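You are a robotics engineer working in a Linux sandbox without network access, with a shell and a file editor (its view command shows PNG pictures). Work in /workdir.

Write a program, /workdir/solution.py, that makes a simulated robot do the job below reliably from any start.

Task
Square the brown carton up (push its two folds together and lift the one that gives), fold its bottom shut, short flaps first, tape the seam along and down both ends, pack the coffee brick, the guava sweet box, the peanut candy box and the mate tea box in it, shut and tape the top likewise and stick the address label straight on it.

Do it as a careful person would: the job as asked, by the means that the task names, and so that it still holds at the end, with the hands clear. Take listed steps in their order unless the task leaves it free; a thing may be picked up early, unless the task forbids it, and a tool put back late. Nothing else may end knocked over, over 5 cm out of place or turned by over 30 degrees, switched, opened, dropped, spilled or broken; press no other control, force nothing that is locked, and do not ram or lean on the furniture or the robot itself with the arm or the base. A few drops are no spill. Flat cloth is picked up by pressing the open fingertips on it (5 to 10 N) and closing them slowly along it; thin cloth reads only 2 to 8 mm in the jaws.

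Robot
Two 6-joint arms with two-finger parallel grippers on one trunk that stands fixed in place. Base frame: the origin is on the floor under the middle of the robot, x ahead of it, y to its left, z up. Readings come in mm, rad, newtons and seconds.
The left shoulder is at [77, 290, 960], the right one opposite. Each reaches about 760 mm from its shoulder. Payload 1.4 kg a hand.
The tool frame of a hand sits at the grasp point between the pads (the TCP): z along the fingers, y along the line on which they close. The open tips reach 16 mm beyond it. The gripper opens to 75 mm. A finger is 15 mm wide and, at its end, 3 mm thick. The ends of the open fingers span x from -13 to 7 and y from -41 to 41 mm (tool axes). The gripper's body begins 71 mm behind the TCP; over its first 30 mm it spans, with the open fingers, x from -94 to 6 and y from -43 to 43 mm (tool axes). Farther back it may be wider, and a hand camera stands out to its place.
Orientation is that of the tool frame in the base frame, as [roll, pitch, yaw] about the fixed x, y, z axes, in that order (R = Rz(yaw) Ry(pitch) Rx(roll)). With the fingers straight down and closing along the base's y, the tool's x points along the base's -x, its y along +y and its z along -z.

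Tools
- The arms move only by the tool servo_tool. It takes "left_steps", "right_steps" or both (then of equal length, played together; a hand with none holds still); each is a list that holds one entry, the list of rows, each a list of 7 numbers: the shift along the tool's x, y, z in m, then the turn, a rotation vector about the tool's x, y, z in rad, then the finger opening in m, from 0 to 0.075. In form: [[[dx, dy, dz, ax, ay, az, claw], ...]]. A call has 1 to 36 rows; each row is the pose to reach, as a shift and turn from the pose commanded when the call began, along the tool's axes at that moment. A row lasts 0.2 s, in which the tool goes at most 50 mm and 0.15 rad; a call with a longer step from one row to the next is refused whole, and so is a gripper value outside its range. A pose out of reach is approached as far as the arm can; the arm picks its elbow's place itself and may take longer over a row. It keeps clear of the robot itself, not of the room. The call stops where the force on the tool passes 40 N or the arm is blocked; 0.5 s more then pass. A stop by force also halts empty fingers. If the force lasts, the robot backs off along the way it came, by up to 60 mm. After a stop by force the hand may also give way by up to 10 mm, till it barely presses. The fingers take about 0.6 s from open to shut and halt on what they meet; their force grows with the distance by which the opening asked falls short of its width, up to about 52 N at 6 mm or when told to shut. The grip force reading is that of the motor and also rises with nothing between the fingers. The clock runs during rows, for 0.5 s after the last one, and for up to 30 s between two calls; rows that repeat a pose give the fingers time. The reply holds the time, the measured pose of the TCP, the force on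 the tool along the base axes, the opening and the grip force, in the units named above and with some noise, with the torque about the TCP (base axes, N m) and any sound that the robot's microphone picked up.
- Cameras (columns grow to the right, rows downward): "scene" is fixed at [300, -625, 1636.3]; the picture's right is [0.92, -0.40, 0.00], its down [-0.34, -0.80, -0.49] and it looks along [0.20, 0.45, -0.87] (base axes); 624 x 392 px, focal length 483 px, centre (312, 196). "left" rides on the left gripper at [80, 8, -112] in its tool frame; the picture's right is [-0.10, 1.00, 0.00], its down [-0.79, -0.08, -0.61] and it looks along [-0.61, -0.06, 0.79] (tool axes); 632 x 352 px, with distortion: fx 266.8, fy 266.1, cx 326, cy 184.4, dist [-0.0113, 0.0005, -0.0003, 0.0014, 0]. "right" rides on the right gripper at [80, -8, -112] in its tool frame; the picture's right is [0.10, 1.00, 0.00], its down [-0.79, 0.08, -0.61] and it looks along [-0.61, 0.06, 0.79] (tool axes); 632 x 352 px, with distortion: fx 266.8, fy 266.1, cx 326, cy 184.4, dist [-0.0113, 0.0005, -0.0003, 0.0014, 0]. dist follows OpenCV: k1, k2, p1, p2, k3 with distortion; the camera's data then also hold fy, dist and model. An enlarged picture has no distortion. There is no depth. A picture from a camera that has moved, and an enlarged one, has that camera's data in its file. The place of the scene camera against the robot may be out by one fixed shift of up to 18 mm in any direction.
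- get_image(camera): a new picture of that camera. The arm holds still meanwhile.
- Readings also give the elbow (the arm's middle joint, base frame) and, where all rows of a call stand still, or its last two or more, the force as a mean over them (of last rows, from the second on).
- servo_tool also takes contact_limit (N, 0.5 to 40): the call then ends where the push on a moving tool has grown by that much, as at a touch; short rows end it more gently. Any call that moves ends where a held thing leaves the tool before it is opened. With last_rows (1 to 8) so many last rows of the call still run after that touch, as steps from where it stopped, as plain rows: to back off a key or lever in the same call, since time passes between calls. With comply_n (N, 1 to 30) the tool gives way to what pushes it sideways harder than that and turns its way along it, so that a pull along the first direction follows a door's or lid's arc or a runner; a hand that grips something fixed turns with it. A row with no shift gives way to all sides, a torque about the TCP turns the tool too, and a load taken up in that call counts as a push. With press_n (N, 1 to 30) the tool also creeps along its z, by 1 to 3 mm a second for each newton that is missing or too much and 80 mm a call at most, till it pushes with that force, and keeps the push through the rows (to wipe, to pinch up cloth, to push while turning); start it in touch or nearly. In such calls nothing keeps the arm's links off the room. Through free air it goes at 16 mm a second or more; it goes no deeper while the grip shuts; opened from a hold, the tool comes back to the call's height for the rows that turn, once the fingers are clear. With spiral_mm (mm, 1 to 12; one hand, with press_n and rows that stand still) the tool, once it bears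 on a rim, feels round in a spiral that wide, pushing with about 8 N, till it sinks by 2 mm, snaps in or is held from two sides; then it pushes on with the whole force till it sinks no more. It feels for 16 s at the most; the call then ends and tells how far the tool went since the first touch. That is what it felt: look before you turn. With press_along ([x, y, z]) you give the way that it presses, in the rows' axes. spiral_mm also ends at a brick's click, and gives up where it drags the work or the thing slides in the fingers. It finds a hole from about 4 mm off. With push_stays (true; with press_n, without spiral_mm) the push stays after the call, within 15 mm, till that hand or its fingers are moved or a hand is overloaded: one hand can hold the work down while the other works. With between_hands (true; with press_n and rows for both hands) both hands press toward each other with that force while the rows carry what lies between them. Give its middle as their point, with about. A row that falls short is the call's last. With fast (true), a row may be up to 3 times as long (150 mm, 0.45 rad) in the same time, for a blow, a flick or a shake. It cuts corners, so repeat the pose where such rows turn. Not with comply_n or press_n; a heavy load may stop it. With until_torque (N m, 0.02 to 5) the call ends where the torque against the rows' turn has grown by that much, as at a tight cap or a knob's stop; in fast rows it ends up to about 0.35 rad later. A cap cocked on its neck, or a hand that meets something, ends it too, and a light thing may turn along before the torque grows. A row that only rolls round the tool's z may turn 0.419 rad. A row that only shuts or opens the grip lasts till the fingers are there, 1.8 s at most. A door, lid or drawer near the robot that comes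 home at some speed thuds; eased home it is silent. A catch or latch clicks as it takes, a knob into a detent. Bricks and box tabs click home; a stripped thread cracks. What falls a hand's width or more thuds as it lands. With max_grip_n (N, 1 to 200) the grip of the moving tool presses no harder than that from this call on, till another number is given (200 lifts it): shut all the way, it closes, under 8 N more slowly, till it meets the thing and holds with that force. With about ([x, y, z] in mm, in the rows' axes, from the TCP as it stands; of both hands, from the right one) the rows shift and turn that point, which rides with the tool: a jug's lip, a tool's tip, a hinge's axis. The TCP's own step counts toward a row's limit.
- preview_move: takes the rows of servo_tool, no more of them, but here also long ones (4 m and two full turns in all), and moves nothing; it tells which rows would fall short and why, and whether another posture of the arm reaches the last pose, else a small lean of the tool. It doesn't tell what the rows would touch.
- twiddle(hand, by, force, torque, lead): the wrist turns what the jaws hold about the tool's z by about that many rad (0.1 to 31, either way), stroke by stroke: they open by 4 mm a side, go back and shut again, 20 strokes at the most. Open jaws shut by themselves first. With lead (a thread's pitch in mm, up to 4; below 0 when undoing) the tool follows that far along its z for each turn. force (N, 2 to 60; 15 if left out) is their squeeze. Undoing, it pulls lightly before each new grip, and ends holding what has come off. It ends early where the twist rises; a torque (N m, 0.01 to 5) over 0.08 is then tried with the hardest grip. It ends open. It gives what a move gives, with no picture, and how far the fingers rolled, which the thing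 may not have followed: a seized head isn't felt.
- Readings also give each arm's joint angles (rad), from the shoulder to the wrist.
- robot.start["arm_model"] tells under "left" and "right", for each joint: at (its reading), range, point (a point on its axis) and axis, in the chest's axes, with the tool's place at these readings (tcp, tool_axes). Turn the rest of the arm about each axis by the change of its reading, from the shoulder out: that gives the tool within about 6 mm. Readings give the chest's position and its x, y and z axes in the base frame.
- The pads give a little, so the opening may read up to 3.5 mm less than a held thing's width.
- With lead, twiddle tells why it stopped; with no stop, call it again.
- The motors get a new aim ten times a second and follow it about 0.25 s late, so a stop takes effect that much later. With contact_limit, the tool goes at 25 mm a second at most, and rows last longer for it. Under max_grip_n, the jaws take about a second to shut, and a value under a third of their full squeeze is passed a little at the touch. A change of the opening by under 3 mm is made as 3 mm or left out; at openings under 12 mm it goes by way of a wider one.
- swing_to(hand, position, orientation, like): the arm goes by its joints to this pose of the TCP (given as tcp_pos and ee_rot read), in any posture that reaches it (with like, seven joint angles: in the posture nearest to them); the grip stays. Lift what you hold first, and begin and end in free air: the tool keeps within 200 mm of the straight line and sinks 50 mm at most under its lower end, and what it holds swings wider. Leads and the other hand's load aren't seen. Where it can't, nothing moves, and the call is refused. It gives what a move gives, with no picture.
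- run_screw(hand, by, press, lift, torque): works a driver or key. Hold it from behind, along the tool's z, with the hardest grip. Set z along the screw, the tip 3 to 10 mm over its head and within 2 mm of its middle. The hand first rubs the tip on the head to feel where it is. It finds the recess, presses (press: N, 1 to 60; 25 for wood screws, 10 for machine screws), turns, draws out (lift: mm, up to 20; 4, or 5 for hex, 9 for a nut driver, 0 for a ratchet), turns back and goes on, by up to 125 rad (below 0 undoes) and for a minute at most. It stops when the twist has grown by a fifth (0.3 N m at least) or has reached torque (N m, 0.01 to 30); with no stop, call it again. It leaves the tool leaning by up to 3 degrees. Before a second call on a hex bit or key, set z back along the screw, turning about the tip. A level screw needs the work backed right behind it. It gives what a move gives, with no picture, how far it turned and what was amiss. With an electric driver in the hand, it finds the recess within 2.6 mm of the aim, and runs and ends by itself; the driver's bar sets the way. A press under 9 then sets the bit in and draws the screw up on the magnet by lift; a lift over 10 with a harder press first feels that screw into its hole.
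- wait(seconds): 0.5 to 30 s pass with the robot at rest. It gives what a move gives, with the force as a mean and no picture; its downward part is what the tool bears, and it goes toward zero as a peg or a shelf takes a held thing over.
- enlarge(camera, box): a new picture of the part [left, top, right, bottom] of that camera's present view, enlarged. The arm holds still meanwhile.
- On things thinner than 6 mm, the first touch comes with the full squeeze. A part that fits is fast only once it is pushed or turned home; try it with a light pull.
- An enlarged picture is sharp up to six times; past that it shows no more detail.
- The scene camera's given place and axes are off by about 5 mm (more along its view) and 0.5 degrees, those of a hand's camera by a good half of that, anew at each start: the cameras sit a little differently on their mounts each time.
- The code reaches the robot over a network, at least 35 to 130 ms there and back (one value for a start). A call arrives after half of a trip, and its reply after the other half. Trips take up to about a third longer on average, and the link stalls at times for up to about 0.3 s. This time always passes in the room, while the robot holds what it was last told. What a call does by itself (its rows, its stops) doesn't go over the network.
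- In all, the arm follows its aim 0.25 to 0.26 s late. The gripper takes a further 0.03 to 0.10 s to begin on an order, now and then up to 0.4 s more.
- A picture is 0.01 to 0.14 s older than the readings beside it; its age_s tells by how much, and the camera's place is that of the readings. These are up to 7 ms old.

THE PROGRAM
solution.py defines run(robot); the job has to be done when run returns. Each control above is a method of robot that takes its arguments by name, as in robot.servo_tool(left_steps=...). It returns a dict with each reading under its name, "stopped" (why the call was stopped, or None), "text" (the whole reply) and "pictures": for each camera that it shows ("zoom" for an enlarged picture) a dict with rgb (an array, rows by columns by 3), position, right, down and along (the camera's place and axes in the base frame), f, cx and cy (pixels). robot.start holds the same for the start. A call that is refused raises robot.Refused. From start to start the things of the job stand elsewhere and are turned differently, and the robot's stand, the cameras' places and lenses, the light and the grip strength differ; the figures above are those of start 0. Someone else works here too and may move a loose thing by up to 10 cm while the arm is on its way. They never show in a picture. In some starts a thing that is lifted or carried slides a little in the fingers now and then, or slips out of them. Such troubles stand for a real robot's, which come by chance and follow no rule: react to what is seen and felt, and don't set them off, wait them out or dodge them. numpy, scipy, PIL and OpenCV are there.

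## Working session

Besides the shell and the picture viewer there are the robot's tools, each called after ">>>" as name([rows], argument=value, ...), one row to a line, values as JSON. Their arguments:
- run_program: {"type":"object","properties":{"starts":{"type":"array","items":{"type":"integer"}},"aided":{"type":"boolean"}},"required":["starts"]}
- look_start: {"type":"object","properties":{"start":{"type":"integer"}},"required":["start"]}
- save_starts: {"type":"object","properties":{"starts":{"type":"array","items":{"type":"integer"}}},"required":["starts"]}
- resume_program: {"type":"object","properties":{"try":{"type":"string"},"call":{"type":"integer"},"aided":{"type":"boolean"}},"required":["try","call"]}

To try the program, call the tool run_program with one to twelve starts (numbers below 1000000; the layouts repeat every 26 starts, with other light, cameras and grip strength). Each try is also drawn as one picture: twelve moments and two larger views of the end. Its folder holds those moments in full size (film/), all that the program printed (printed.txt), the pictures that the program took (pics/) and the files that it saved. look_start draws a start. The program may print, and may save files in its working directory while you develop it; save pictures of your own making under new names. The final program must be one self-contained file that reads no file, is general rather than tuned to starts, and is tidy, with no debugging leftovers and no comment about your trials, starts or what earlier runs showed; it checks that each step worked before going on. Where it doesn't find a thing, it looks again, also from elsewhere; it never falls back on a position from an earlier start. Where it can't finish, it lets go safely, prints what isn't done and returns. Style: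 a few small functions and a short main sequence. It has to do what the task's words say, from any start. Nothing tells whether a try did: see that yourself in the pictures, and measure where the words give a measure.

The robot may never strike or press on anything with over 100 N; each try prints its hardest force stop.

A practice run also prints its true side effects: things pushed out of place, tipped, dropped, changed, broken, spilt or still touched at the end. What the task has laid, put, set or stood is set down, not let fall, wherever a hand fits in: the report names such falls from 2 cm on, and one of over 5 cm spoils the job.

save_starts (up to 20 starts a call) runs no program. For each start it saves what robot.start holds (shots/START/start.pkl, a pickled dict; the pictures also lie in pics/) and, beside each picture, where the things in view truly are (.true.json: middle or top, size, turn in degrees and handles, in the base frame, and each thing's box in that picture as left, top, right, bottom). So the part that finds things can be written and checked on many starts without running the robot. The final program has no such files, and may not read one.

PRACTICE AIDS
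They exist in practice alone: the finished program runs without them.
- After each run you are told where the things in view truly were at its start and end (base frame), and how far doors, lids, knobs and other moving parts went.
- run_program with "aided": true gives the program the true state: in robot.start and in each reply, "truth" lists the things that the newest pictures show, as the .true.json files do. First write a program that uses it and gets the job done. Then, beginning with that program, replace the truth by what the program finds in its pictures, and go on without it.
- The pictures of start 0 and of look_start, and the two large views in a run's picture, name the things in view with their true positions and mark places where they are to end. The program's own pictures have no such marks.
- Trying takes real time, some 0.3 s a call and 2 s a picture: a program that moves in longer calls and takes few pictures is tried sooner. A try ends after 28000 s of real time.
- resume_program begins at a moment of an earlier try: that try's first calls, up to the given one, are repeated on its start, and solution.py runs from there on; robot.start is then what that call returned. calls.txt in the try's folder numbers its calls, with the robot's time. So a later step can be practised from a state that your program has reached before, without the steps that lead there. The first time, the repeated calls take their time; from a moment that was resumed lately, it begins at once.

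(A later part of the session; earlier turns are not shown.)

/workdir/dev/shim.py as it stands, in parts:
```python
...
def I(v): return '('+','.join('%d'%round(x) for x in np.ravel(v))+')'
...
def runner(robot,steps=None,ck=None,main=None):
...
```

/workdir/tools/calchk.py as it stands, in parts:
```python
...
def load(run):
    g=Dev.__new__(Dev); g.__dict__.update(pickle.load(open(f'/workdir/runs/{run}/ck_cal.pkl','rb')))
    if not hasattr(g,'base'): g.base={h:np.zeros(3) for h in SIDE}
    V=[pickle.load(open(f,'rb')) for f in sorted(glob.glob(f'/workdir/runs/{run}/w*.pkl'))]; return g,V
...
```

```bash
cd /workdir; cat src/m_pack.py src/n_label.py src/z_main.py src/e_calibrate.py
```

```text
# ---------------------------------------------------------------- packing

PITCH = 12  # of the hand in the carton, which lifts its camera over the flap
SLOTS = ((1, 40, 12), (-1, 40, 12), (1, -24, 0), (-1, -24, 0))  # the end, the way across, and the hand's lean


def box_grip(good, end, pitch, lean):
    """Fingers on a box's long sides, the camera over one end."""
    return flat(0, 0, GOODS[good.name][2], 90 - 90 * end) @ tip_at((-8, 0, -16), rot(X, lean) @ aim(180, -pitch))


def grip_for(job, hand, good, frames, obstacles):
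    """The most upright grip with which a hand has room at a box in these frames; None if there is none."""
    wanted = PITCH if hand == "right" else 0
    hows = product((1, -1), (12, 4, -4) if hand == "right" else (0, 12, -12, -24, -36), (0, 7, -7, 14, -14))
    for how in sorted(hows, key=lambda how: abs(how[1] - wanted) + abs(how[2])):
        tools = [frame @ box_grip(good, *how) for frame in frames]
        if job.ease(hand, tools + [pose(40 * Z) @ tool for tool in tools], obstacles, 65) > 4:
            return how


def take_box(job, hand, good, how):
    width = GOODS[good.name][1]
    take(job, hand, good, box_grip(good, *how), 72, width - 1, squeeze=12)
    good.frame = job.read(hand) @ inv(box_grip(good, how[0], how[1], 0))
    job.hold(hand, good)
    job.shift(hand, 55 * Z, speed=100)


def free_places(job, good):
    """Places for a box on the tray's floor or on the table, those nearest to the right shoulder first."""
    tray = job.things["tray"]
    others, outline = job.obstacles(*SIDE, good, tray), good.shape()[0][0] + 0.0
    spots = sorted(product(range(300, 481, 20), range(-120, 141, 20)), key=lambda spot: norm(spot - shoulder("right")[:2]))
    for (x, y), yaw in product(spots, (135, 90, 0)):
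        corners = np.abs(at(inv(tray.frame) @ flat(x, y, TABLE, yaw), outline))[:, :2] - (100, 85)
        on_tray, beside = corners.max() < -8, corners.min(0).max() > 14 and x > tray.frame[0, 3] - 50
        place = flat(x, y, TABLE + 4 * on_tray, yaw)
        if (on_tray or beside) and gap(skin(good.parts(place)), others) > 18:
            yield place


def bring_near(job, good):
    """The left hand sets a box where the right one can take it. Tells whether there was such a place."""
    obstacles = job.obstacles(*SIDE, good, job.things["tray"])
    for place in free_places(job, good):
        if grip_for(job, "right", good, [place], obstacles):
            for turned in (place, place @ flat(0, 0, 0, 180)):
                if how := grip_for(job, "left", good, [good.frame, turned], obstacles):
                    job.travel("right", parked("right"))
                    take_box(job, "left", good, how)
                    put_down(job, "left", turned, GOODS[good.name][1] + 16, above=55)
                    job.look(good, ["left"])
                    return True
    return False


def put_in(job, good, how, slot):
    end, across, lean = slot
    carton, (_, width, height) = job.carton, GOODS[good.name]
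    job.travel("left", parked("left"))
    take_box(job, "right", good, how)
    spot = vec(44 * end, across, -47)
    tool = carton.frame @ pose(spot, rot(X, lean)) @ pose(-spot) @ pose(spot) @ box_grip(good, end, PITCH, 0)
    tool = pose((TABLE + 9 - min(part[..., 2].min() for part in good.parts(tool @ job.held["right"][1]))) * Z) @ tool
    inward = -carton.frame[:3, :3] @ (spot * (0.5, 0.5, 0))
    way = [job.raised("right", pose(inward) @ tool, 195), pose(90 * Z + inward / 2) @ tool, pose(45 * Z) @ tool]
    job.travel("right", way[0])
    job.go("right", way[1:], speed=100)
    job.settle("right")
    job.go("right", tool, contact_limit=10)
    if job.read("right")[2, 3] > tool[2, 3] + 12:
        raise Missed(f"the {good.name} came down on something")
    job.let_go("right")
    job.grip("right", width + 9)
    job.go("right", way[::-1], speed=100)
    good.frame = carton.frame @ pose(spot)


def inside(carton, good):
    return all(np.abs(at(inv(carton.frame), good.middle())) < (85, 62, 35))


def pack(job):
    """Packs the goods in the order asked; one that no hand can get at waits till the others have made room."""
    goods, carton = [job.things[name] for name in GOODS], job.carton
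    for _ in range(16):
        waiting = [good for good in goods if not inside(carton, good)]
        if not waiting:
            return
        for good in waiting:
            try:
                if how := grip_for(job, "right", good, [good.frame], job.obstacles(*SIDE, good, job.things["tray"])):
                    put_in(job, good, how, SLOTS[len(goods) - len(waiting)])
                    job.look(carton, ["right"])
                    job.look(good, ["right"])
                elif not bring_near(job, good):
                    continue
            except Missed as miss:
                print(f"Once more: {miss}.")
                withdraw(job)
                job.look(good)
            break
    raise Trouble("not all of the goods are in the carton")
# ---------------------------------------------------------------- the label

LABEL_GRIP = tip_at((-33, 0, 0), aim(0, 68, -90))


def label_place(carton):
    """On the near long flap, lengthwise."""
    return carton.frame @ flat(0, -34, 54, 0)


def dab(job, place, x):
    tool = tip_at(at(place, (x, 0, 0)), aim(10, -12))
    job.go("right", [pose(max(0, 15 - job.read("right")[2, 3] + tool[2, 3]) * Z) @ job.read("right"), pose(12 * Z) @ tool], speed=70)
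    job.go("right", loaded("right", tool, -7 * Z), speed=30)


def stick_label(job):
    label, place = job.label, label_place(job.carton)
    along = label.frame[:3, 0]
    take(job, "left", label, LABEL_GRIP, 36, 0, way_in=-45 * (label.frame @ LABEL_GRIP)[:3, 2])
    job.shift("left", 30 * Z - 60 * along, speed=40)
    tool = job.carrying("left", pose(5 * Z) @ place)
    job.travel("left", pose(60 * Z) @ tool)
    job.go("left", pose(25 * Z) @ tool, speed=50)
    job.settle("left")
    job.go("left", tool, speed=40)
    job.travel("right", tip_at(at(place, (32, 0, 60)), aim(10, -12)), 30)
    dab(job, place, 32)
    job.let_go("left")
    job.grip("left", 16)
    job.go("left", pose(5 * Z - 30 * place[:3, 0]) @ tool, speed=30)
    job.go("left", pose(60 * Z - 70 * place[:3, 0]) @ tool)
    for x in (10, -15, -38):
        dab(job, place, x)
    job.shift("right", 70 * Z)
    label.frame = place


def label_carton(job):
    persist(job, job.label, lambda: near_to(job.label.frame, label_place(job.carton), 25, 10), lambda: stick_label(job))
# ---------------------------------------------------------------- the job

def get_ready(job):
    views = survey(job)
    calibrate(job, views)
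    job.overview = views[0]
    find_things(job, views)


def shut_bottom(job):
    set_upright(job)
    fold_flaps(job)


def put_gun_back(job):
    move_gun(job, job.gun_home)


STEPS = (("find the things", get_ready), ("square the carton up", square_up), ("fold its bottom shut", shut_bottom),
         ("tape its bottom", tape), ("turn it over", turn_over), ("pack the goods", pack), ("fold its top shut", fold_flaps),
         ("tape its top", tape), ("stick the label on", label_carton), ("put the tape gun back", put_gun_back))


def run(robot):
    job = Job(robot)
    for number, (_, step) in enumerate(STEPS):
        try:
            step(job)
        except Trouble as trouble:
            print(f"Stopped, as {trouble}. Not done:", ", ".join(words for words, _ in STEPS[number:]))
            withdraw(job)
            break
    for hand in SIDE:
        job.travel(hand, parked(hand), 75)
# ---------------------------------------------------------------- calibration

# Where the left hand takes its pictures (x, y, z, heading, tilt, roll); the right one mirrors it.
SURVEY = [(310, 380, 930, -10, 0, 0), (310, 380, 900, -25, 60, 0), (470, 380, 900, -25, 60, 45),
          (310, 380, 1110, 0, 40, 90), (390, 180, 900, 25, 60, 45), (390, 80, 900, -25, 60, 45),
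          (310, 80, 1110, 0, 40, 90), (350, 60, 960, 0, 5, 0), (310, -20, 1110, 0, 40, -45),
          (470, -120, 1110, -25, 60, -90), (390, -20, 1040, -25, 20, -90), (310, 280, 970, -75, 60, -90),
          (390, 380, 970, -75, 20, -90), (310, 280, 900, -75, 60, 0)]
# The usual errors of an arm's joint zeros, of its camera's place and turn, and of its TCP in the middle of its range.
ARM_SPREAD = vec(0.5, 0.6, 0.5, 3.5, 1.5, 5, 3, 3, 4, 0.3, 0.3, 0.3, 2.5, 3.5, 1.5)
SCENE_SPREAD = vec(8, 8, 10, 0.6, 0.6, 0.6)
VIEW_SPREAD = vec(0.6, 0.6, 0.6, 0.15, 0.15, 0.15)


def parked(hand):
    return tip_at((200, 490 * SIDE[hand], 930), aim(50 * SIDE[hand]))


def survey(rig):
    """Pictures of the table from many postures of both hands, and from the scene camera."""
    for hand in SIDE:
        rig.anchor(hand)
        rig.swing(hand, parked(hand))
    views = [rig.photo("scene")]
    height, width = views[0].free.shape
    views += [rig.photo("scene", [x, y, x + width // 2, y + height // 2])
              for x in (0, width // 2) for y in (0, height // 2)]
    for hand, s in SIDE.items():
        for x, y, z, toward, tilt, roll in SURVEY:
            rig.swing(hand, pose((x, s * y, z), aim(s * toward, tilt, s * roll)), hold=3)
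            views.append(rig.photo(hand))
        rig.swing(hand, parked(hand))
    return views


def features(view):
    sift = cv2.SIFT_create(1500, contrastThreshold=0.02, enable_precise_upscale=True)
    spots, looks = sift.detectAndCompute(cv2.cvtColor(view.rgb, cv2.COLOR_RGB2GRAY), view.free)
    if looks is None:
        return np.zeros((0, 3)), np.zeros((0, 128), np.float32)
    return view.rays([spot.pt for spot in spots]), np.sqrt(looks / looks.sum(1, keepdims=True))


def matches(first, second, frames, slack):
    """Pairs of features that look alike, and whose rays miss each other by less than slack (rad)."""
    (rays, looks), (other_rays, other_looks) = first, second
    base = frames[1][:3, 3] - frames[0][:3, 3]
    if min(len(rays), len(other_rays)) < 12 or norm(base) < 20 or frames[0][:3, 2] @ frames[1][:3, 2] < 0.2:
        return np.zeros((2, 0), int)
    miss = np.abs(unit(np.cross(base, rays @ frames[0][:3, :3].T)) @ frames[1][:3, :3] @ other_rays.T)
    alike = np.where(miss < 5 * slack, looks @ other_looks.T, 0)
    mine, theirs = np.arange(len(rays)), alike.argmax(1)
    next_best, best = 2 - 2 * np.partition(alike, -2, axis=1)[:, -2:].T
    good = (best < np.minimum(0.64 * next_best, 0.3)) & (alike.argmax(0)[theirs] == mine) & (miss[mine, theirs] < slack)
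    pairs = np.array([mine[good], theirs[good]])
    if slack < 0.05:
        return pairs
    if pairs.shape[1] >= 12:
        a, b = rays[pairs[0]], other_rays[pairs[1]]
        agree = cv2.findEssentialMat(a[:, :2] / a[:, 2:], b[:, :2] / b[:, 2:], np.eye(3), cv2.USAC_MAGSAC, 0.999, 0.004)[1]
        if agree is not None and agree.sum() >= 12:
            return pairs[:, agree.ravel() > 0]
    return pairs[:, :0]


def sightings(found, frames, slack):
    """For each sighting of a point that three pictures or more show: the picture, the point and the ray."""
    counts = [len(rays) for rays, _ in found]
    first = np.cumsum([0] + counts)
    pairs = np.hstack([matches(found[a], found[b], frames[[a, b]], slack) + first[[a, b], None]
                       for a in range(len(found)) for b in range(a)])
    point = connected_components(coo_matrix((np.ones(pairs.shape[1]), pairs), (first[-1], first[-1])), False)[1]
    picture = np.repeat(np.arange(len(found)), counts)
    pictures = np.bincount(np.unique([point, picture], axis=1)[0])
    good = ((pictures >= 3) & (pictures >= 0.9 * np.bincount(point)))[point]
    return picture[good], np.unique(point[good], return_inverse=True)[1], np.vstack([rays for rays, _ in found])[good]


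def summed(index, values, count):
    total = np.zeros((count, *values.shape[1:]))
    np.add.at(total, index, values)
    return total


def bundle(frames, seen, scale):
    """The normal equations for small shifts and turns of all cameras, with the points eliminated."""
    picture, point, rays = seen
    count, points = len(frames), point.max() + 1
    eyes, rays = frames[picture, :3, 3], np.einsum("nij,nj->ni", frames[picture, :3, :3], rays)
    across = np.eye(3) - rays[:, :, None] * rays[:, None]
    trust, far = np.ones(len(rays)), np.full(len(rays), 500.0)
    for _ in range(5):
        pull = (across + 1e-7 * np.eye(3)) * (trust / far ** 2)[:, None, None]
        places = np.linalg.solve(summed(point, pull, points), summed(point, pull @ (eyes + far[:, None] * rays)[..., None], points))
        way = places[point, :, 0] - eyes
        far, error = np.maximum(norm(way), 50), unit(way) - rays
        trust = 1 / (1 + (norm(error) / scale) ** 2) / 0.002 ** 2
    way = unit(way)
    by_point = (np.eye(3) - way[:, :, None] * way[:, None]) / far[:, None, None]
    by_camera = np.concatenate([-by_point, np.radians(np.cross(np.eye(3), way[:, None]))], axis=2)
    on_point, on_camera = (part.transpose(0, 2, 1) * trust[:, None, None] for part in (by_point, by_camera))
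    cover = np.linalg.inv(summed(point, on_point @ by_point, points) + 1e-9 * np.eye(3))
    mixed = summed(point * count + picture, on_camera @ by_point, points * count).reshape(points, 6 * count, 3)
    taken = (mixed @ cover).transpose(1, 0, 2).reshape(6 * count, -1)
    matrix = block_diag(*summed(picture, on_camera @ by_camera, count)) - taken @ mixed.transpose(0, 2, 1).reshape(-1, 6 * count)
    gradient = summed(picture, on_camera @ error[..., None], count).ravel()
    gradient -= taken @ summed(point, on_point @ error[..., None], points).ravel()
    return matrix, gradient, np.bincount(picture, norm(error) < 0.004, count)


def calibrate(rig, views):
    """Finds the joints' zero errors and the cameras' true places from what the pictures have in common."""
    def frames_for(values):
        for hand, part in zip(SIDE, values[:30].reshape(2, 15)):
            rig.zero[hand], rig.mount[hand] = np.radians(part[:6]), pose(part[6:9], spun(np.radians(part[9:12])))
            middle = pose((400, 200 * SIDE[hand], 850), DOWN)
            rig.base[hand] += middle[:3, 3] + part[12:] - rig.tool_at(hand, ik(hand, middle))[:3, 3]
        rig.mount["scene"] = pose(values[30:33], spun(np.radians(values[33:36])))
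        frames = np.array([rig.camera_pose(view) for view in views])
        frames[:, :3, 3] += values[36:].reshape(-1, 6)[:, :3]
        frames[:, :3, :3] = Rotation.from_rotvec(values[36:].reshape(-1, 6)[:, 3:], degrees=True).as_matrix() @ frames[:, :3, :3]
        return frames

    spread = np.concatenate([ARM_SPREAD, ARM_SPREAD, SCENE_SPREAD,
                             *(VIEW_SPREAD * (1 if view.camera in SIDE else 0.01) for view in views)])
    values, found = np.zeros(len(spread)), [features(view) for view in views]
    for slack, scales in ((0.2, (0.1, 0.05, 0.03, 0.02, 0.01, 0.005, 0.003)), (0.006, (0.005, 0.003, 0.002, 0.002, 0.002))):
        frames = frames_for(values)
        seen = sightings(found, frames, slack)
        if len(seen[0]) < 200:
            raise Trouble("the pictures have too little in common to calibrate the arms")
        nudged = [frames_for(values + 0.1 * step) for step in np.eye(len(values))[:36]]
        slopes = [np.concatenate([(*(b - a)[:3, 3], *np.degrees(rotvec(b @ inv(a)))) for a, b in zip(frames, other)])
                  for other in nudged]
        slopes = np.hstack([np.transpose(slopes) / 0.1, np.eye(6 * len(views))])
        for scale in scales:
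            matrix, gradient, agreeing = bundle(frames_for(values), seen, scale)
            values -= np.linalg.solve(slopes.T @ matrix @ slopes + np.diag(spread ** -2), slopes.T @ gradient + values / spread ** 2)
    for view, frame in zip(views, frames_for(values)):
        view.frame = frame
    for hand in SIDE:
        rig.goal[hand] = rig.tool_at(hand, rig.aimed[hand])
    return values, agreeing
```

```bash
cd /workdir; cat dev/shim.py tools/dry.py tools/build.py tools/last.sh tools/mont.py; ls cal shots | head -80
```

```text
"""Development harness round job.Job: log, truth in place of vision, checkpoints, saved looks, dry checks."""
import copy,hashlib,io,os,pickle,re,sys,time,traceback
os.environ.setdefault('OPENBLAS_NUM_THREADS','1')
import job
from job import *
from PIL import Image
cv2.setNumThreads(1)
np.set_printoptions(precision=1,suppress=True,linewidth=190)
DRY=[]; OPT=dict(truth=True,cache=True,keep=True); G=[None]
def log(*a):
    with open('log.txt','a') as f: print(*a,file=f)
job.print=lambda *a:(log('PRINT',*a),print(*a))
def I(v): return '('+','.join('%d'%round(x) for x in np.ravel(v))+')'
def corners(xs,ys,zs): return np.array([(x,y,z) for x in xs for y in ys for z in zs],float)
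NAMES={'tape gun':'red tape gun','tray':'pantry tray','feeder':'label feeder','label':'address label'}
def true_state(thing,T):
    """frame (and angles) of a thing by the truth; None if it isn't listed"""
    if thing.name=='carton':
        if 'brown carton' not in T: return None
        c=T['brown carton']; t=c['tilt']; w=T['right wall']['now'] if 'right wall' in T else thing.angles['corner']; flip=thing.other_end>45
        now=lambda k,d:T[k]['now'] if k in T else d
        up=T['front bottom flap']['pivot'][2]>c['centre'][2] if 'front bottom flap' in T else not flip
        pitch=90-(t if up else -t)+(180 if flip else 0)
        R=rot(Z,c['yaw'])@rot(X,pitch); r=np.radians(w); k=-1 if flip else 1
        A=dict(zip(WALLS,('back','right','front','left') if flip else ('front','right','back','left')))
        A={a:now(b+(' top flap' if flip else ' bottom flap'),thing.angles[a]) for a,b in A.items()}; A['corner']=180-w if flip else w
        return pose(vec(*c['centre'])+R@vec(75*np.cos(r),k*(1.75+75*np.sin(r)),0),R),A
    t=T.get(NAMES.get(thing.name,thing.name))
    if t is None: return None
    yaw=t['yaw']+(90 if thing.name in('label','feeder') else 0)
    if thing.name=='label' and t['centre'][2]>830 and thing.frame is not None: yaw=thing.yaw()+wrap(yaw-thing.yaw(),180)
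    return flat(*t['centre'][:2],t['centre'][2]-t['size'][2]/2,yaw),None
def tell(thing,st=None):
    f,A=st or (thing.frame,getattr(thing,'angles',None))
    return f'{thing.name.split()[0]} {I(f[:3,3])} y{heading(f[:3,0]):.0f} t{np.degrees(np.arccos(np.clip(f[2,2],-1,1))):.0f}'+(' '+' '.join(f'{k[0]}{v:.0f}' for k,v in A.items()) if A else '')
def pack_view(v):
    v=copy.copy(v); v.rgb=cv2.imencode('.png',v.rgb)[1]; v.free=cv2.imencode('.png',v.free)[1]; return v
def unpack_view(v):
    v=copy.copy(v); v.rgb=cv2.imdecode(v.rgb,-1); v.free=cv2.imdecode(v.free,-1); return v
real_fit,real_find=job.fit,job.find_things
def dev_fit(thing,views,others,*a,**k):
    g=G[0]
    if DRY: return True
    T={k:t for k,t in g.truth.items() if t['n']>=g.n-len(views)+1}; st=true_state(thing,T); g.k+=1; prior=tell(thing)
    if OPT['keep']: pickle.dump(dict(thing=thing,others=others,views=[pack_view(v) for v in views],true=st,truth=T,where=g.where(3),n=g.n,args=(a,k),hands={h:(g.read(h),g.width(h)) for h in SIDE}),open(f'look{g.k:03d}.pkl','wb'))
    if OPT['truth']:
        ok=st is not None
        if ok:
            thing.frame=st[0]
            if st[1]: thing.angles.update(st[1])
        log(f'[{g.n} t={g.now["time_s"]:.0f}] L{g.k}',g.where(2),tell(thing) if ok else 'NOT SEEN','| was',prior.split(' y')[0].split()[-1])
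    else:
        t=time.time(); ok=real_fit(thing,views,others,*a,**k)
        log(f'[{g.n} t={g.now["time_s"]:.0f}] L{g.k}',g.where(2),tell(thing) if ok else 'NOT SEEN',*(['| true',tell(thing,st).split(' ',1)[1]] if st else []),'%.0fs'%(time.time()-t))
    return ok
job.fit=dev_fit
class Dev(job.Job):
    def __init__(s,robot,ck=None):
        s.n=0; s.k=0; s.truth={}; s.mem={}; G[0]=s
        if ck: s.__dict__.update(pickle.load(open(ck,'rb'))); s.robot=robot
        else: super().__init__(robot)
        s.take(robot.start)
    def take(s,r):
        for t in r.get('truth',[]) or []: s.truth[t['name'].replace('brown carton ','')]=dict(t,n=s.n)
    def call(s,name,**a):
        r=super().call(name,**a); s.n+=1; s.take(r)
        for line in r['text'].split('\n'):
            if name not in('get_image','enlarge') and line and not re.match(r"(stops so far|heard: (rip|snap)|time_s|left_|right_|chest|(left|right) joints allow)",line): log('  #',s.n,s.where(),line[:170])
        return r
    def play(s,ways,jaws=None,hold=0,**o):
        for h,w in ways.items():
            m=[s.room(h,T) for T in w]
            if min(m)<(OPT.get('room',3) if DRY else -0.5):
                q=s.motors_for(h,w[int(np.argmin(m))]); log('!! reach',s.where(),h,'%.0f'%min(m),'joint',1+np.minimum(q-LOWEST,HIGHEST-q).argmin(),'row',int(np.argmin(m)),'/',len(m))
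        if DRY: s.near(ways,jaws or {})
        return super().play(ways,jaws,hold,**o)
    def where(s,k=2): return '>'.join(f.name+(f':{f.lineno}' if i==k-1 else '') for i,f in enumerate([f for f in traceback.extract_stack() if f.filename.endswith('job.py') and f.name not in ('play','move','go','shift','grip','swing','settle','persist','call','glance','look','travel','<lambda>','run','act','roll','hover')][-k:]))
    def near(s,ways,jaws):
        n=len(next(iter(ways.values()))); W={h:ways.get(h,[s.goal[h]]*n) for h in SIDE}; J={h:jaws.get(h,s.jaw[h]) for h in SIDE}; out=[]
        rows=sorted(set([*range(n-1,-1,-2)])); B={h:[s.body(h,W[h][i],J[h]) for i in (rows if h in ways else [0])] for h in SIDE}
        if len(ways)==2: d=min(gap(a,cKDTree(b)) for a,b in zip(*B.values()))
        else: d=gap(np.vstack(B[next(iter(ways))]),cKDTree(B[other(next(iter(ways)))][0]))
        if d<8: out.append(f'hands {d:.0f}')
        loads=[t for t,_ in s.held.values()]; moving='travel' in [f.name for f in traceback.extract_stack()]
        for h in ways:
            P=np.vstack(B[h])
            if moving and P[:,2].min()<TABLE+5: out.append(f'{h} table {P[:,2].min()-TABLE:.0f}')
            for k,c in [(t.name,skin(t.parts(),7)) for t in s.things.values() if t not in loads and t.frame is not None and (moving or t is not s.carton)]+[('stand',STAND),('card',s.clutter)]:
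                if len(c) and (d:=gap(P,cKDTree(c)))<5.5 and not (not moving and k in (*GOODS,'tape gun','label','tray') and re.search('take|put_|stick|dab',s.where(3))): out.append(f'{h} {k} {d:.0f}')
        if out: log('!! near',s.where(),'(travel)'*moving,*out)
    def save(s,name):
        if DRY: return
        pickle.dump({k:v for k,v in s.__dict__.items() if k!='robot'},open(f'ck_{name}.pkl','wb')); log(f'CK {name} call {s.n}')
    def st(s,tag='',hands=SIDE):
        t=f'[{s.n}] {tag}'
        for h in hands:
            r=s.read(h); c=s.goal[h]; t+=f' |{h[0]} {I(at(r,TIP))} e{I(at(r,TIP)-at(c,TIP))} F{I(s.force(h))} w{s.width(h):.0f}'
        log(t)
def aided_ready(g):
    """survey and calibration (cached by start), things by the truth"""
    key='/workdir/cal/K'+hashlib.md5(str([g.robot.start[h+'_tcp_pos'] for h in SIDE]).encode()+g.robot.start['pictures']['scene']['rgb'][:4].tobytes()*0).hexdigest()[:8]+'.pkl'
    if DRY:
        for h in SIDE: g.swing(h,parked(h))
        g.overview=View(g.robot.start['pictures']['scene'],'scene')
    elif OPT['cache'] and os.path.exists(key):
        for h in SIDE: g.anchor(h); g.swing(h,parked(h))
        d=pickle.load(open(key,'rb')); g.truth=d.pop('truth'); g.__dict__.update(d)
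        for h in SIDE: g.goal[h]=g.tool_at(h,g.aimed[h])
    else:
        V=survey(g); x,n=calibrate(g,V); g.overview=V[0]; log('cal',x[:6],x[15:21],int(n.sum()))
        pickle.dump({k:getattr(g,k) for k in('zero','base','mount','overview','truth','clutter')},open(key,'wb'))
        pickle.dump(dict(views=[pack_view(v) for v in V],truth=g.truth,clutter=g.clutter),open('survey.pkl','wb'))
    for t in g.things.values():
        st=true_state(t,g.truth); t.frame=st[0]
    if not len(g.clutter): g.clutter=skin([block((0,60),(-260,200),(740,1000))],25)+vec(g.label.frame[0,3]+180,-200,0)
def runner(robot,steps=None,ck=None,main=None):
    g=Dev(robot,ck); t=time.time()
    try:
        for i in steps if steps is not None else ():
            if DRY: log('>>',i)
            (aided_ready if i==0 and OPT['truth'] else STEPS[i][1])(g); g.save(str(i))
        if main: main(g)
    except Exception: log(traceback.format_exc()[-700:])
    log('real %.0f s, sim %.0f s, %d calls'%(time.time()-t,g.now['time_s'],g.n))
"""Dry run of the job on a robot that does just what it is told: dry.py STEPS(e.g. 0-9) START..."""
import sys,os,pickle,json
sys.path.insert(0,'/workdir/dev')
import shim
from shim import *
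class Refused(Exception): pass
def layout(n):
    T={}
    for c in ('scene','left','right'):
        for t in json.load(open(f'/workdir/shots/{n%26}/pics/000_{c}.true.json'))['things']: T[t['name']]=t
    p=f'/workdir/cal/layout{n%26}.pkl'
    if os.path.exists(p): return {('brown carton '+k if 'wall' in k or 'flap' in k else k):t for k,t in pickle.load(open(p,'rb')).items()}
    mk=lambda name,c,yaw,h:T.setdefault(name,dict(name=name,centre=[c[0],c[1],740+h/2],yaw=yaw,tilt=0,size=[0,0,h]))
    L=T['address label']; mk('label feeder',vec(*L['centre'])+rot(Z,L['yaw']+90)@X*33,L['yaw'],75)
    mk('pantry tray',np.mean([T[k]['centre'] for k in GOODS],0),T['coffee brick']['yaw']-2,12)
    c=mk('brown carton',{5:(410,-250),7:(372,-215)}.get(n%26,(0,0)),{5:-90,7:-103}.get(n%26),4); R=vec(*c['centre'])+rot(Z,c['yaw'])@X*250
    mk('red tape gun',(L['centre'][0]-90,min(R[1],-330)-120) if n%26!=18 else (480,-600),0,58)
    return T
class Mock:
    Refused=Refused
    def __init__(s,n):
        s.start=pickle.load(open(f'/workdir/shots/{n%26}/start.pkl','rb')); s.start['truth']=[dict(t,name=k) for k,t in layout(n).items()]; s.t=0
        s.cmd={h:pose(s.start[h+'_tcp_pos'],Rotation.from_euler('xyz',s.start[h+'_ee_rot']).as_matrix()) for h in SIDE}; s.w={h:75 for h in SIDE}
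    def reply(s):
        r=dict(stopped=None,text='',time_s=s.t,pictures={},heard='rip, '*9)
        for h in SIDE: r.update({h+'_tcp_pos':s.cmd[h][:3,3],h+'_ee_rot':Rotation.from_matrix(s.cmd[h][:3,:3]).as_euler('xyz'),h+'_wrist_force':[0,0,0],h+'_grip_width':s.w[h]})
        return r
    def servo_tool(s,**a):
        for h in SIDE:
            if h+'_steps' in a:
                rows=np.array(a[h+'_steps'][0]); assert len(rows)<=36
                P=[np.eye(4)]+[pose(r[:3]*1000,spun(r[3:6])) for r in rows]
                for p,q in zip(P,P[1:]): d=inv(p)@q; assert norm(d[:3,3])<=50 and norm(rotvec(d))<=.15,'step'
                assert 0<=rows[:,6].min() and rows[:,6].max()<=.075
                s.cmd[h]=s.cmd[h]@P[-1]
                if rows[-1][6]>0 or s.w[h]>50.5 or not G[0].held.get(h): s.w[h]=rows[-1][6]*1000
                if 'max_grip_n' in a:
                    f=sys._getframe()
                    while f and f.f_code.co_name not in('take','pinch'): f=f.f_back
                    s.w[h]=f.f_locals.get('width',3) if f else 0
        s.t+=len(rows)*.2+.6
        return s.reply()
    def wait(s,seconds): s.t+=seconds; return s.reply()
def quiet(s,*a,**k): s.mem['pics']=s.mem.get('pics',0)+1
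if __name__=='__main__':
    shim.DRY.append(1); Dev.photo=quiet; job.FRICTION=job.FRICTION*0; job.STIFFNESS=job.STIFFNESS*(1e4 if os.environ.get('SOFT') is None else 1)
    a,b=map(int,sys.argv[1].split('-'))
    for n in sys.argv[2:]:
        d=f'/tmp/dry{n}'; os.makedirs(d,exist_ok=True); os.chdir(d); open('log.txt','w').close()
        def end(g): log('pics',g.mem.get('pics'))
        runner(Mock(int(n)),range(a,b+1),main=end)
        L=open('log.txt').read().split('\n'); out=[]
        for l in L:
            if l and not l.startswith('>>') and l not in out: out.append(l)
        print('==',n,*[l[:170] for l in out],sep='\n  ',flush=True)
"""src/*.py -> dev/job.py (and, with 'final', solution.py)"""
import glob,sys
s='\n\n\n'.join(open(f).read().strip('\n') for f in sorted(glob.glob('/workdir/src/*.py')))+'\n'
open('/workdir/dev/job.py','w').write(s)
if 'final' in sys.argv: open('/workdir/solution.py','w').write(s)
#!/bin/bash
# show log of last run and make a montage of its v*.png ; usage: last.sh cols scale [n-th last]
cd /workdir; python3 -c "from PIL import Image; Image.new(\"RGB\",(8,8)).save(\"view/m.png\")"; d=$(ls -d runs/* | sort -V | tail -${3:-1} | head -1); echo $d; cat $d/log.txt 2>/dev/null | cut -c1-330
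f=$(ls $d/v*.png 2>/dev/null); [ -n "$f" ] && python3 tools/mont.py view/m.png ${1:-3} ${2:-1.0} $f
exit 0
import sys, numpy as np
from PIL import Image, ImageDraw
def mont(files, out, cols=3, scale=1.0, labels=None):
    ims=[Image.open(f).convert('RGB') if isinstance(f,str) else Image.fromarray(f) for f in files]
    ims=[i.resize((int(i.width*scale),int(i.height*scale)),Image.LANCZOS) for i in ims]
    w=max(i.width for i in ims); h=max(i.height for i in ims)
    rows=(len(ims)+cols-1)//cols
    M=Image.new('RGB',(w*cols,h*rows))
    for k,i in enumerate(ims):
        M.paste(i,((k%cols)*w,(k//cols)*h))
        l=labels[k] if labels else (files[k][-28:] if isinstance(files[k],str) else str(k))
        ImageDraw.Draw(M).text(((k%cols)*w+3,(k//cols)*h+3),l,fill=(255,255,0))
    M.save(out)
if __name__=='__main__':
    mont(sys.argv[4:],sys.argv[1],int(sys.argv[2]),float(sys.argv[3]))
cal:
076_start12.pkl
076_start17.pkl
C077_start12.pkl
C077_start17.pkl
C077_start22.pkl
C077_start7.pkl
F077_start12.pkl
F077_start17.pkl
F077_start22.pkl
F077_start7.pkl
S077_start12.pkl
S077_start17.pkl
S077_start22.pkl
S077_start7.pkl
a.txt
b.txt
mask.png

shots:
0
1
10
11
12
13
14
15
16
17
18
19
2
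20
21
22
23
24
25
3
4
5
6
7
8
9
```

View /workdir/start0/pics/000_scene.png

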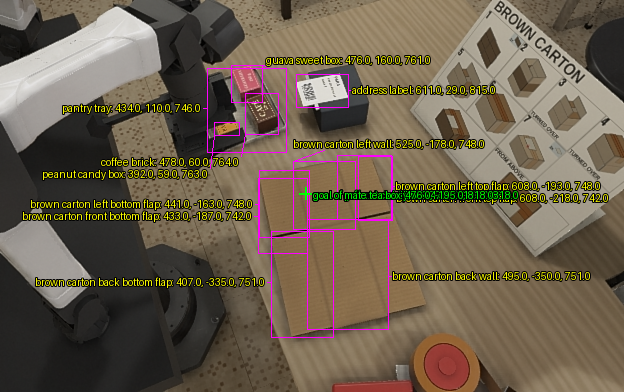

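```bash
cd /workdir
cat > /tmp/lay.py <<'E'
import sys; sys.path.insert(0,'/workdir/tools'); sys.path.insert(0,'/workdir/dev')
from dry import *
for n in range(26):
    T={}
    for c in ('scene','left','right'):
        for t in json.load(open(f'/workdir/shots/{n%26}/pics/000_{c}.true.json'))['things']: T[t['name']]=t
    s=f'{n:2d}'
    for k in ('brown carton','red tape gun','pantry tray','label feeder','address label'):
        t=T.get(k); s+=f" | {k.split()[-1][:4]} "+(f"{I(t['centre'][:2])} {t['yaw']:.0f}" if t else '-')
    print(s)
E
python3 /tmp/lay.py; ls -d runs/* | tail -5; ls runs/077_start17 | head -20
```

```text
 0 | cart (520,-203) -100 | gun - | tray (434,110) 91 | feed - | labe (611,29) -99
 1 | cart (426,-95) -87 | gun - | tray (415,160) -90 | feed - | labe (570,156) -80
 2 | cart (431,-190) -90 | gun - | tray (412,108) -96 | feed - | labe (576,83) -113
 3 | cart (510,-150) -90 | gun - | tray (451,147) -81 | feed (655,100) -90 | labe (622,100) -90
 4 | cart (481,-140) -95 | gun - | tray (433,138) -90 | feed - | labe (576,141) -85
 5 | cart - | gun - | tray - | feed - | labe (522,0) -90
 6 | cart (410,-250) -90 | gun - | tray (355,58) 97 | feed - | labe (522,0) -90
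 7 | cart - | gun - | tray (369,60) -177 | feed - | labe (527,51) -86
 8 | cart (368,-245) -102 | gun (451,-576) -6 | tray - | feed - | labe (526,-43) -83
 9 | cart (460,-200) -90 | gun - | tray (420,37) 87 | feed - | labe (572,50) -90
10 | cart (394,-170) -98 | gun - | tray - | feed - | labe (526,20) -90
11 | cart (398,-199) -88 | gun - | tray - | feed - | labe (522,50) -90
12 | cart (474,-240) -76 | gun - | tray (457,58) -90 | feed - | labe (608,33) -85
13 | cart (453,-134) -65 | gun - | tray (398,109) -97 | feed - | labe (571,94) -80
14 | cart (510,-250) -90 | gun - | tray (465,10) -90 | feed - | labe (622,0) -90
15 | cart (434,-167) -65 | gun - | tray (406,109) -97 | feed (593,75) -83 | labe (560,72) -83
16 | cart (454,-233) -110 | gun - | tray - | feed - | labe (562,61) -84
17 | cart (487,-77) -91 | gun - | tray (418,162) -87 | feed (609,105) -91 | labe (576,105) -91
18 | cart (411,-346) 20 | gun - | tray - | feed - | labe (572,0) -90
19 | cart (415,-149) -76 | gun - | tray (407,100) 89 | feed - | labe (574,87) -86
20 | cart (459,-157) -88 | gun - | tray (397,64) 10 | feed - | labe (574,86) -79
21 | cart (464,-249) -74 | gun - | tray (413,107) -92 | feed - | labe (574,8) -73
22 | cart (535,-241) -89 | gun - | tray (454,0) 10 | feed - | labe (615,-17) -93
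23 | cart (523,-213) -80 | gun - | tray (451,21) -87 | feed - | labe (625,72) -100
24 | cart (494,-153) -81 | gun - | tray (479,114) -89 | feed - | labe (624,117) -93
25 | cart (443,-193) -105 | gun - | tray (411,61) -85 | feed - | labe (568,34) -109
runs/076_start17
runs/077_start12
runs/077_start17
runs/077_start22
runs/077_start7
calls.txt
ck_cal.pkl
film
film.png
log.txt
pics
printed.txt
solution.py
w001.pkl
w002.pkl
w003.pkl
w004.pkl
w005.pkl
w006.pkl
w007.pkl
w008.pkl
w009.pkl
w010.pkl
w011.pkl
w012.pkl
```

```bash
cd /workdir; python3 tools/build.py; cat > solution.py <<'E'
import sys; sys.path.insert(0,'/workdir/dev')
from shim import *
def run(robot): runner(robot, range(0,1))
E
```

```text
(no output)
```

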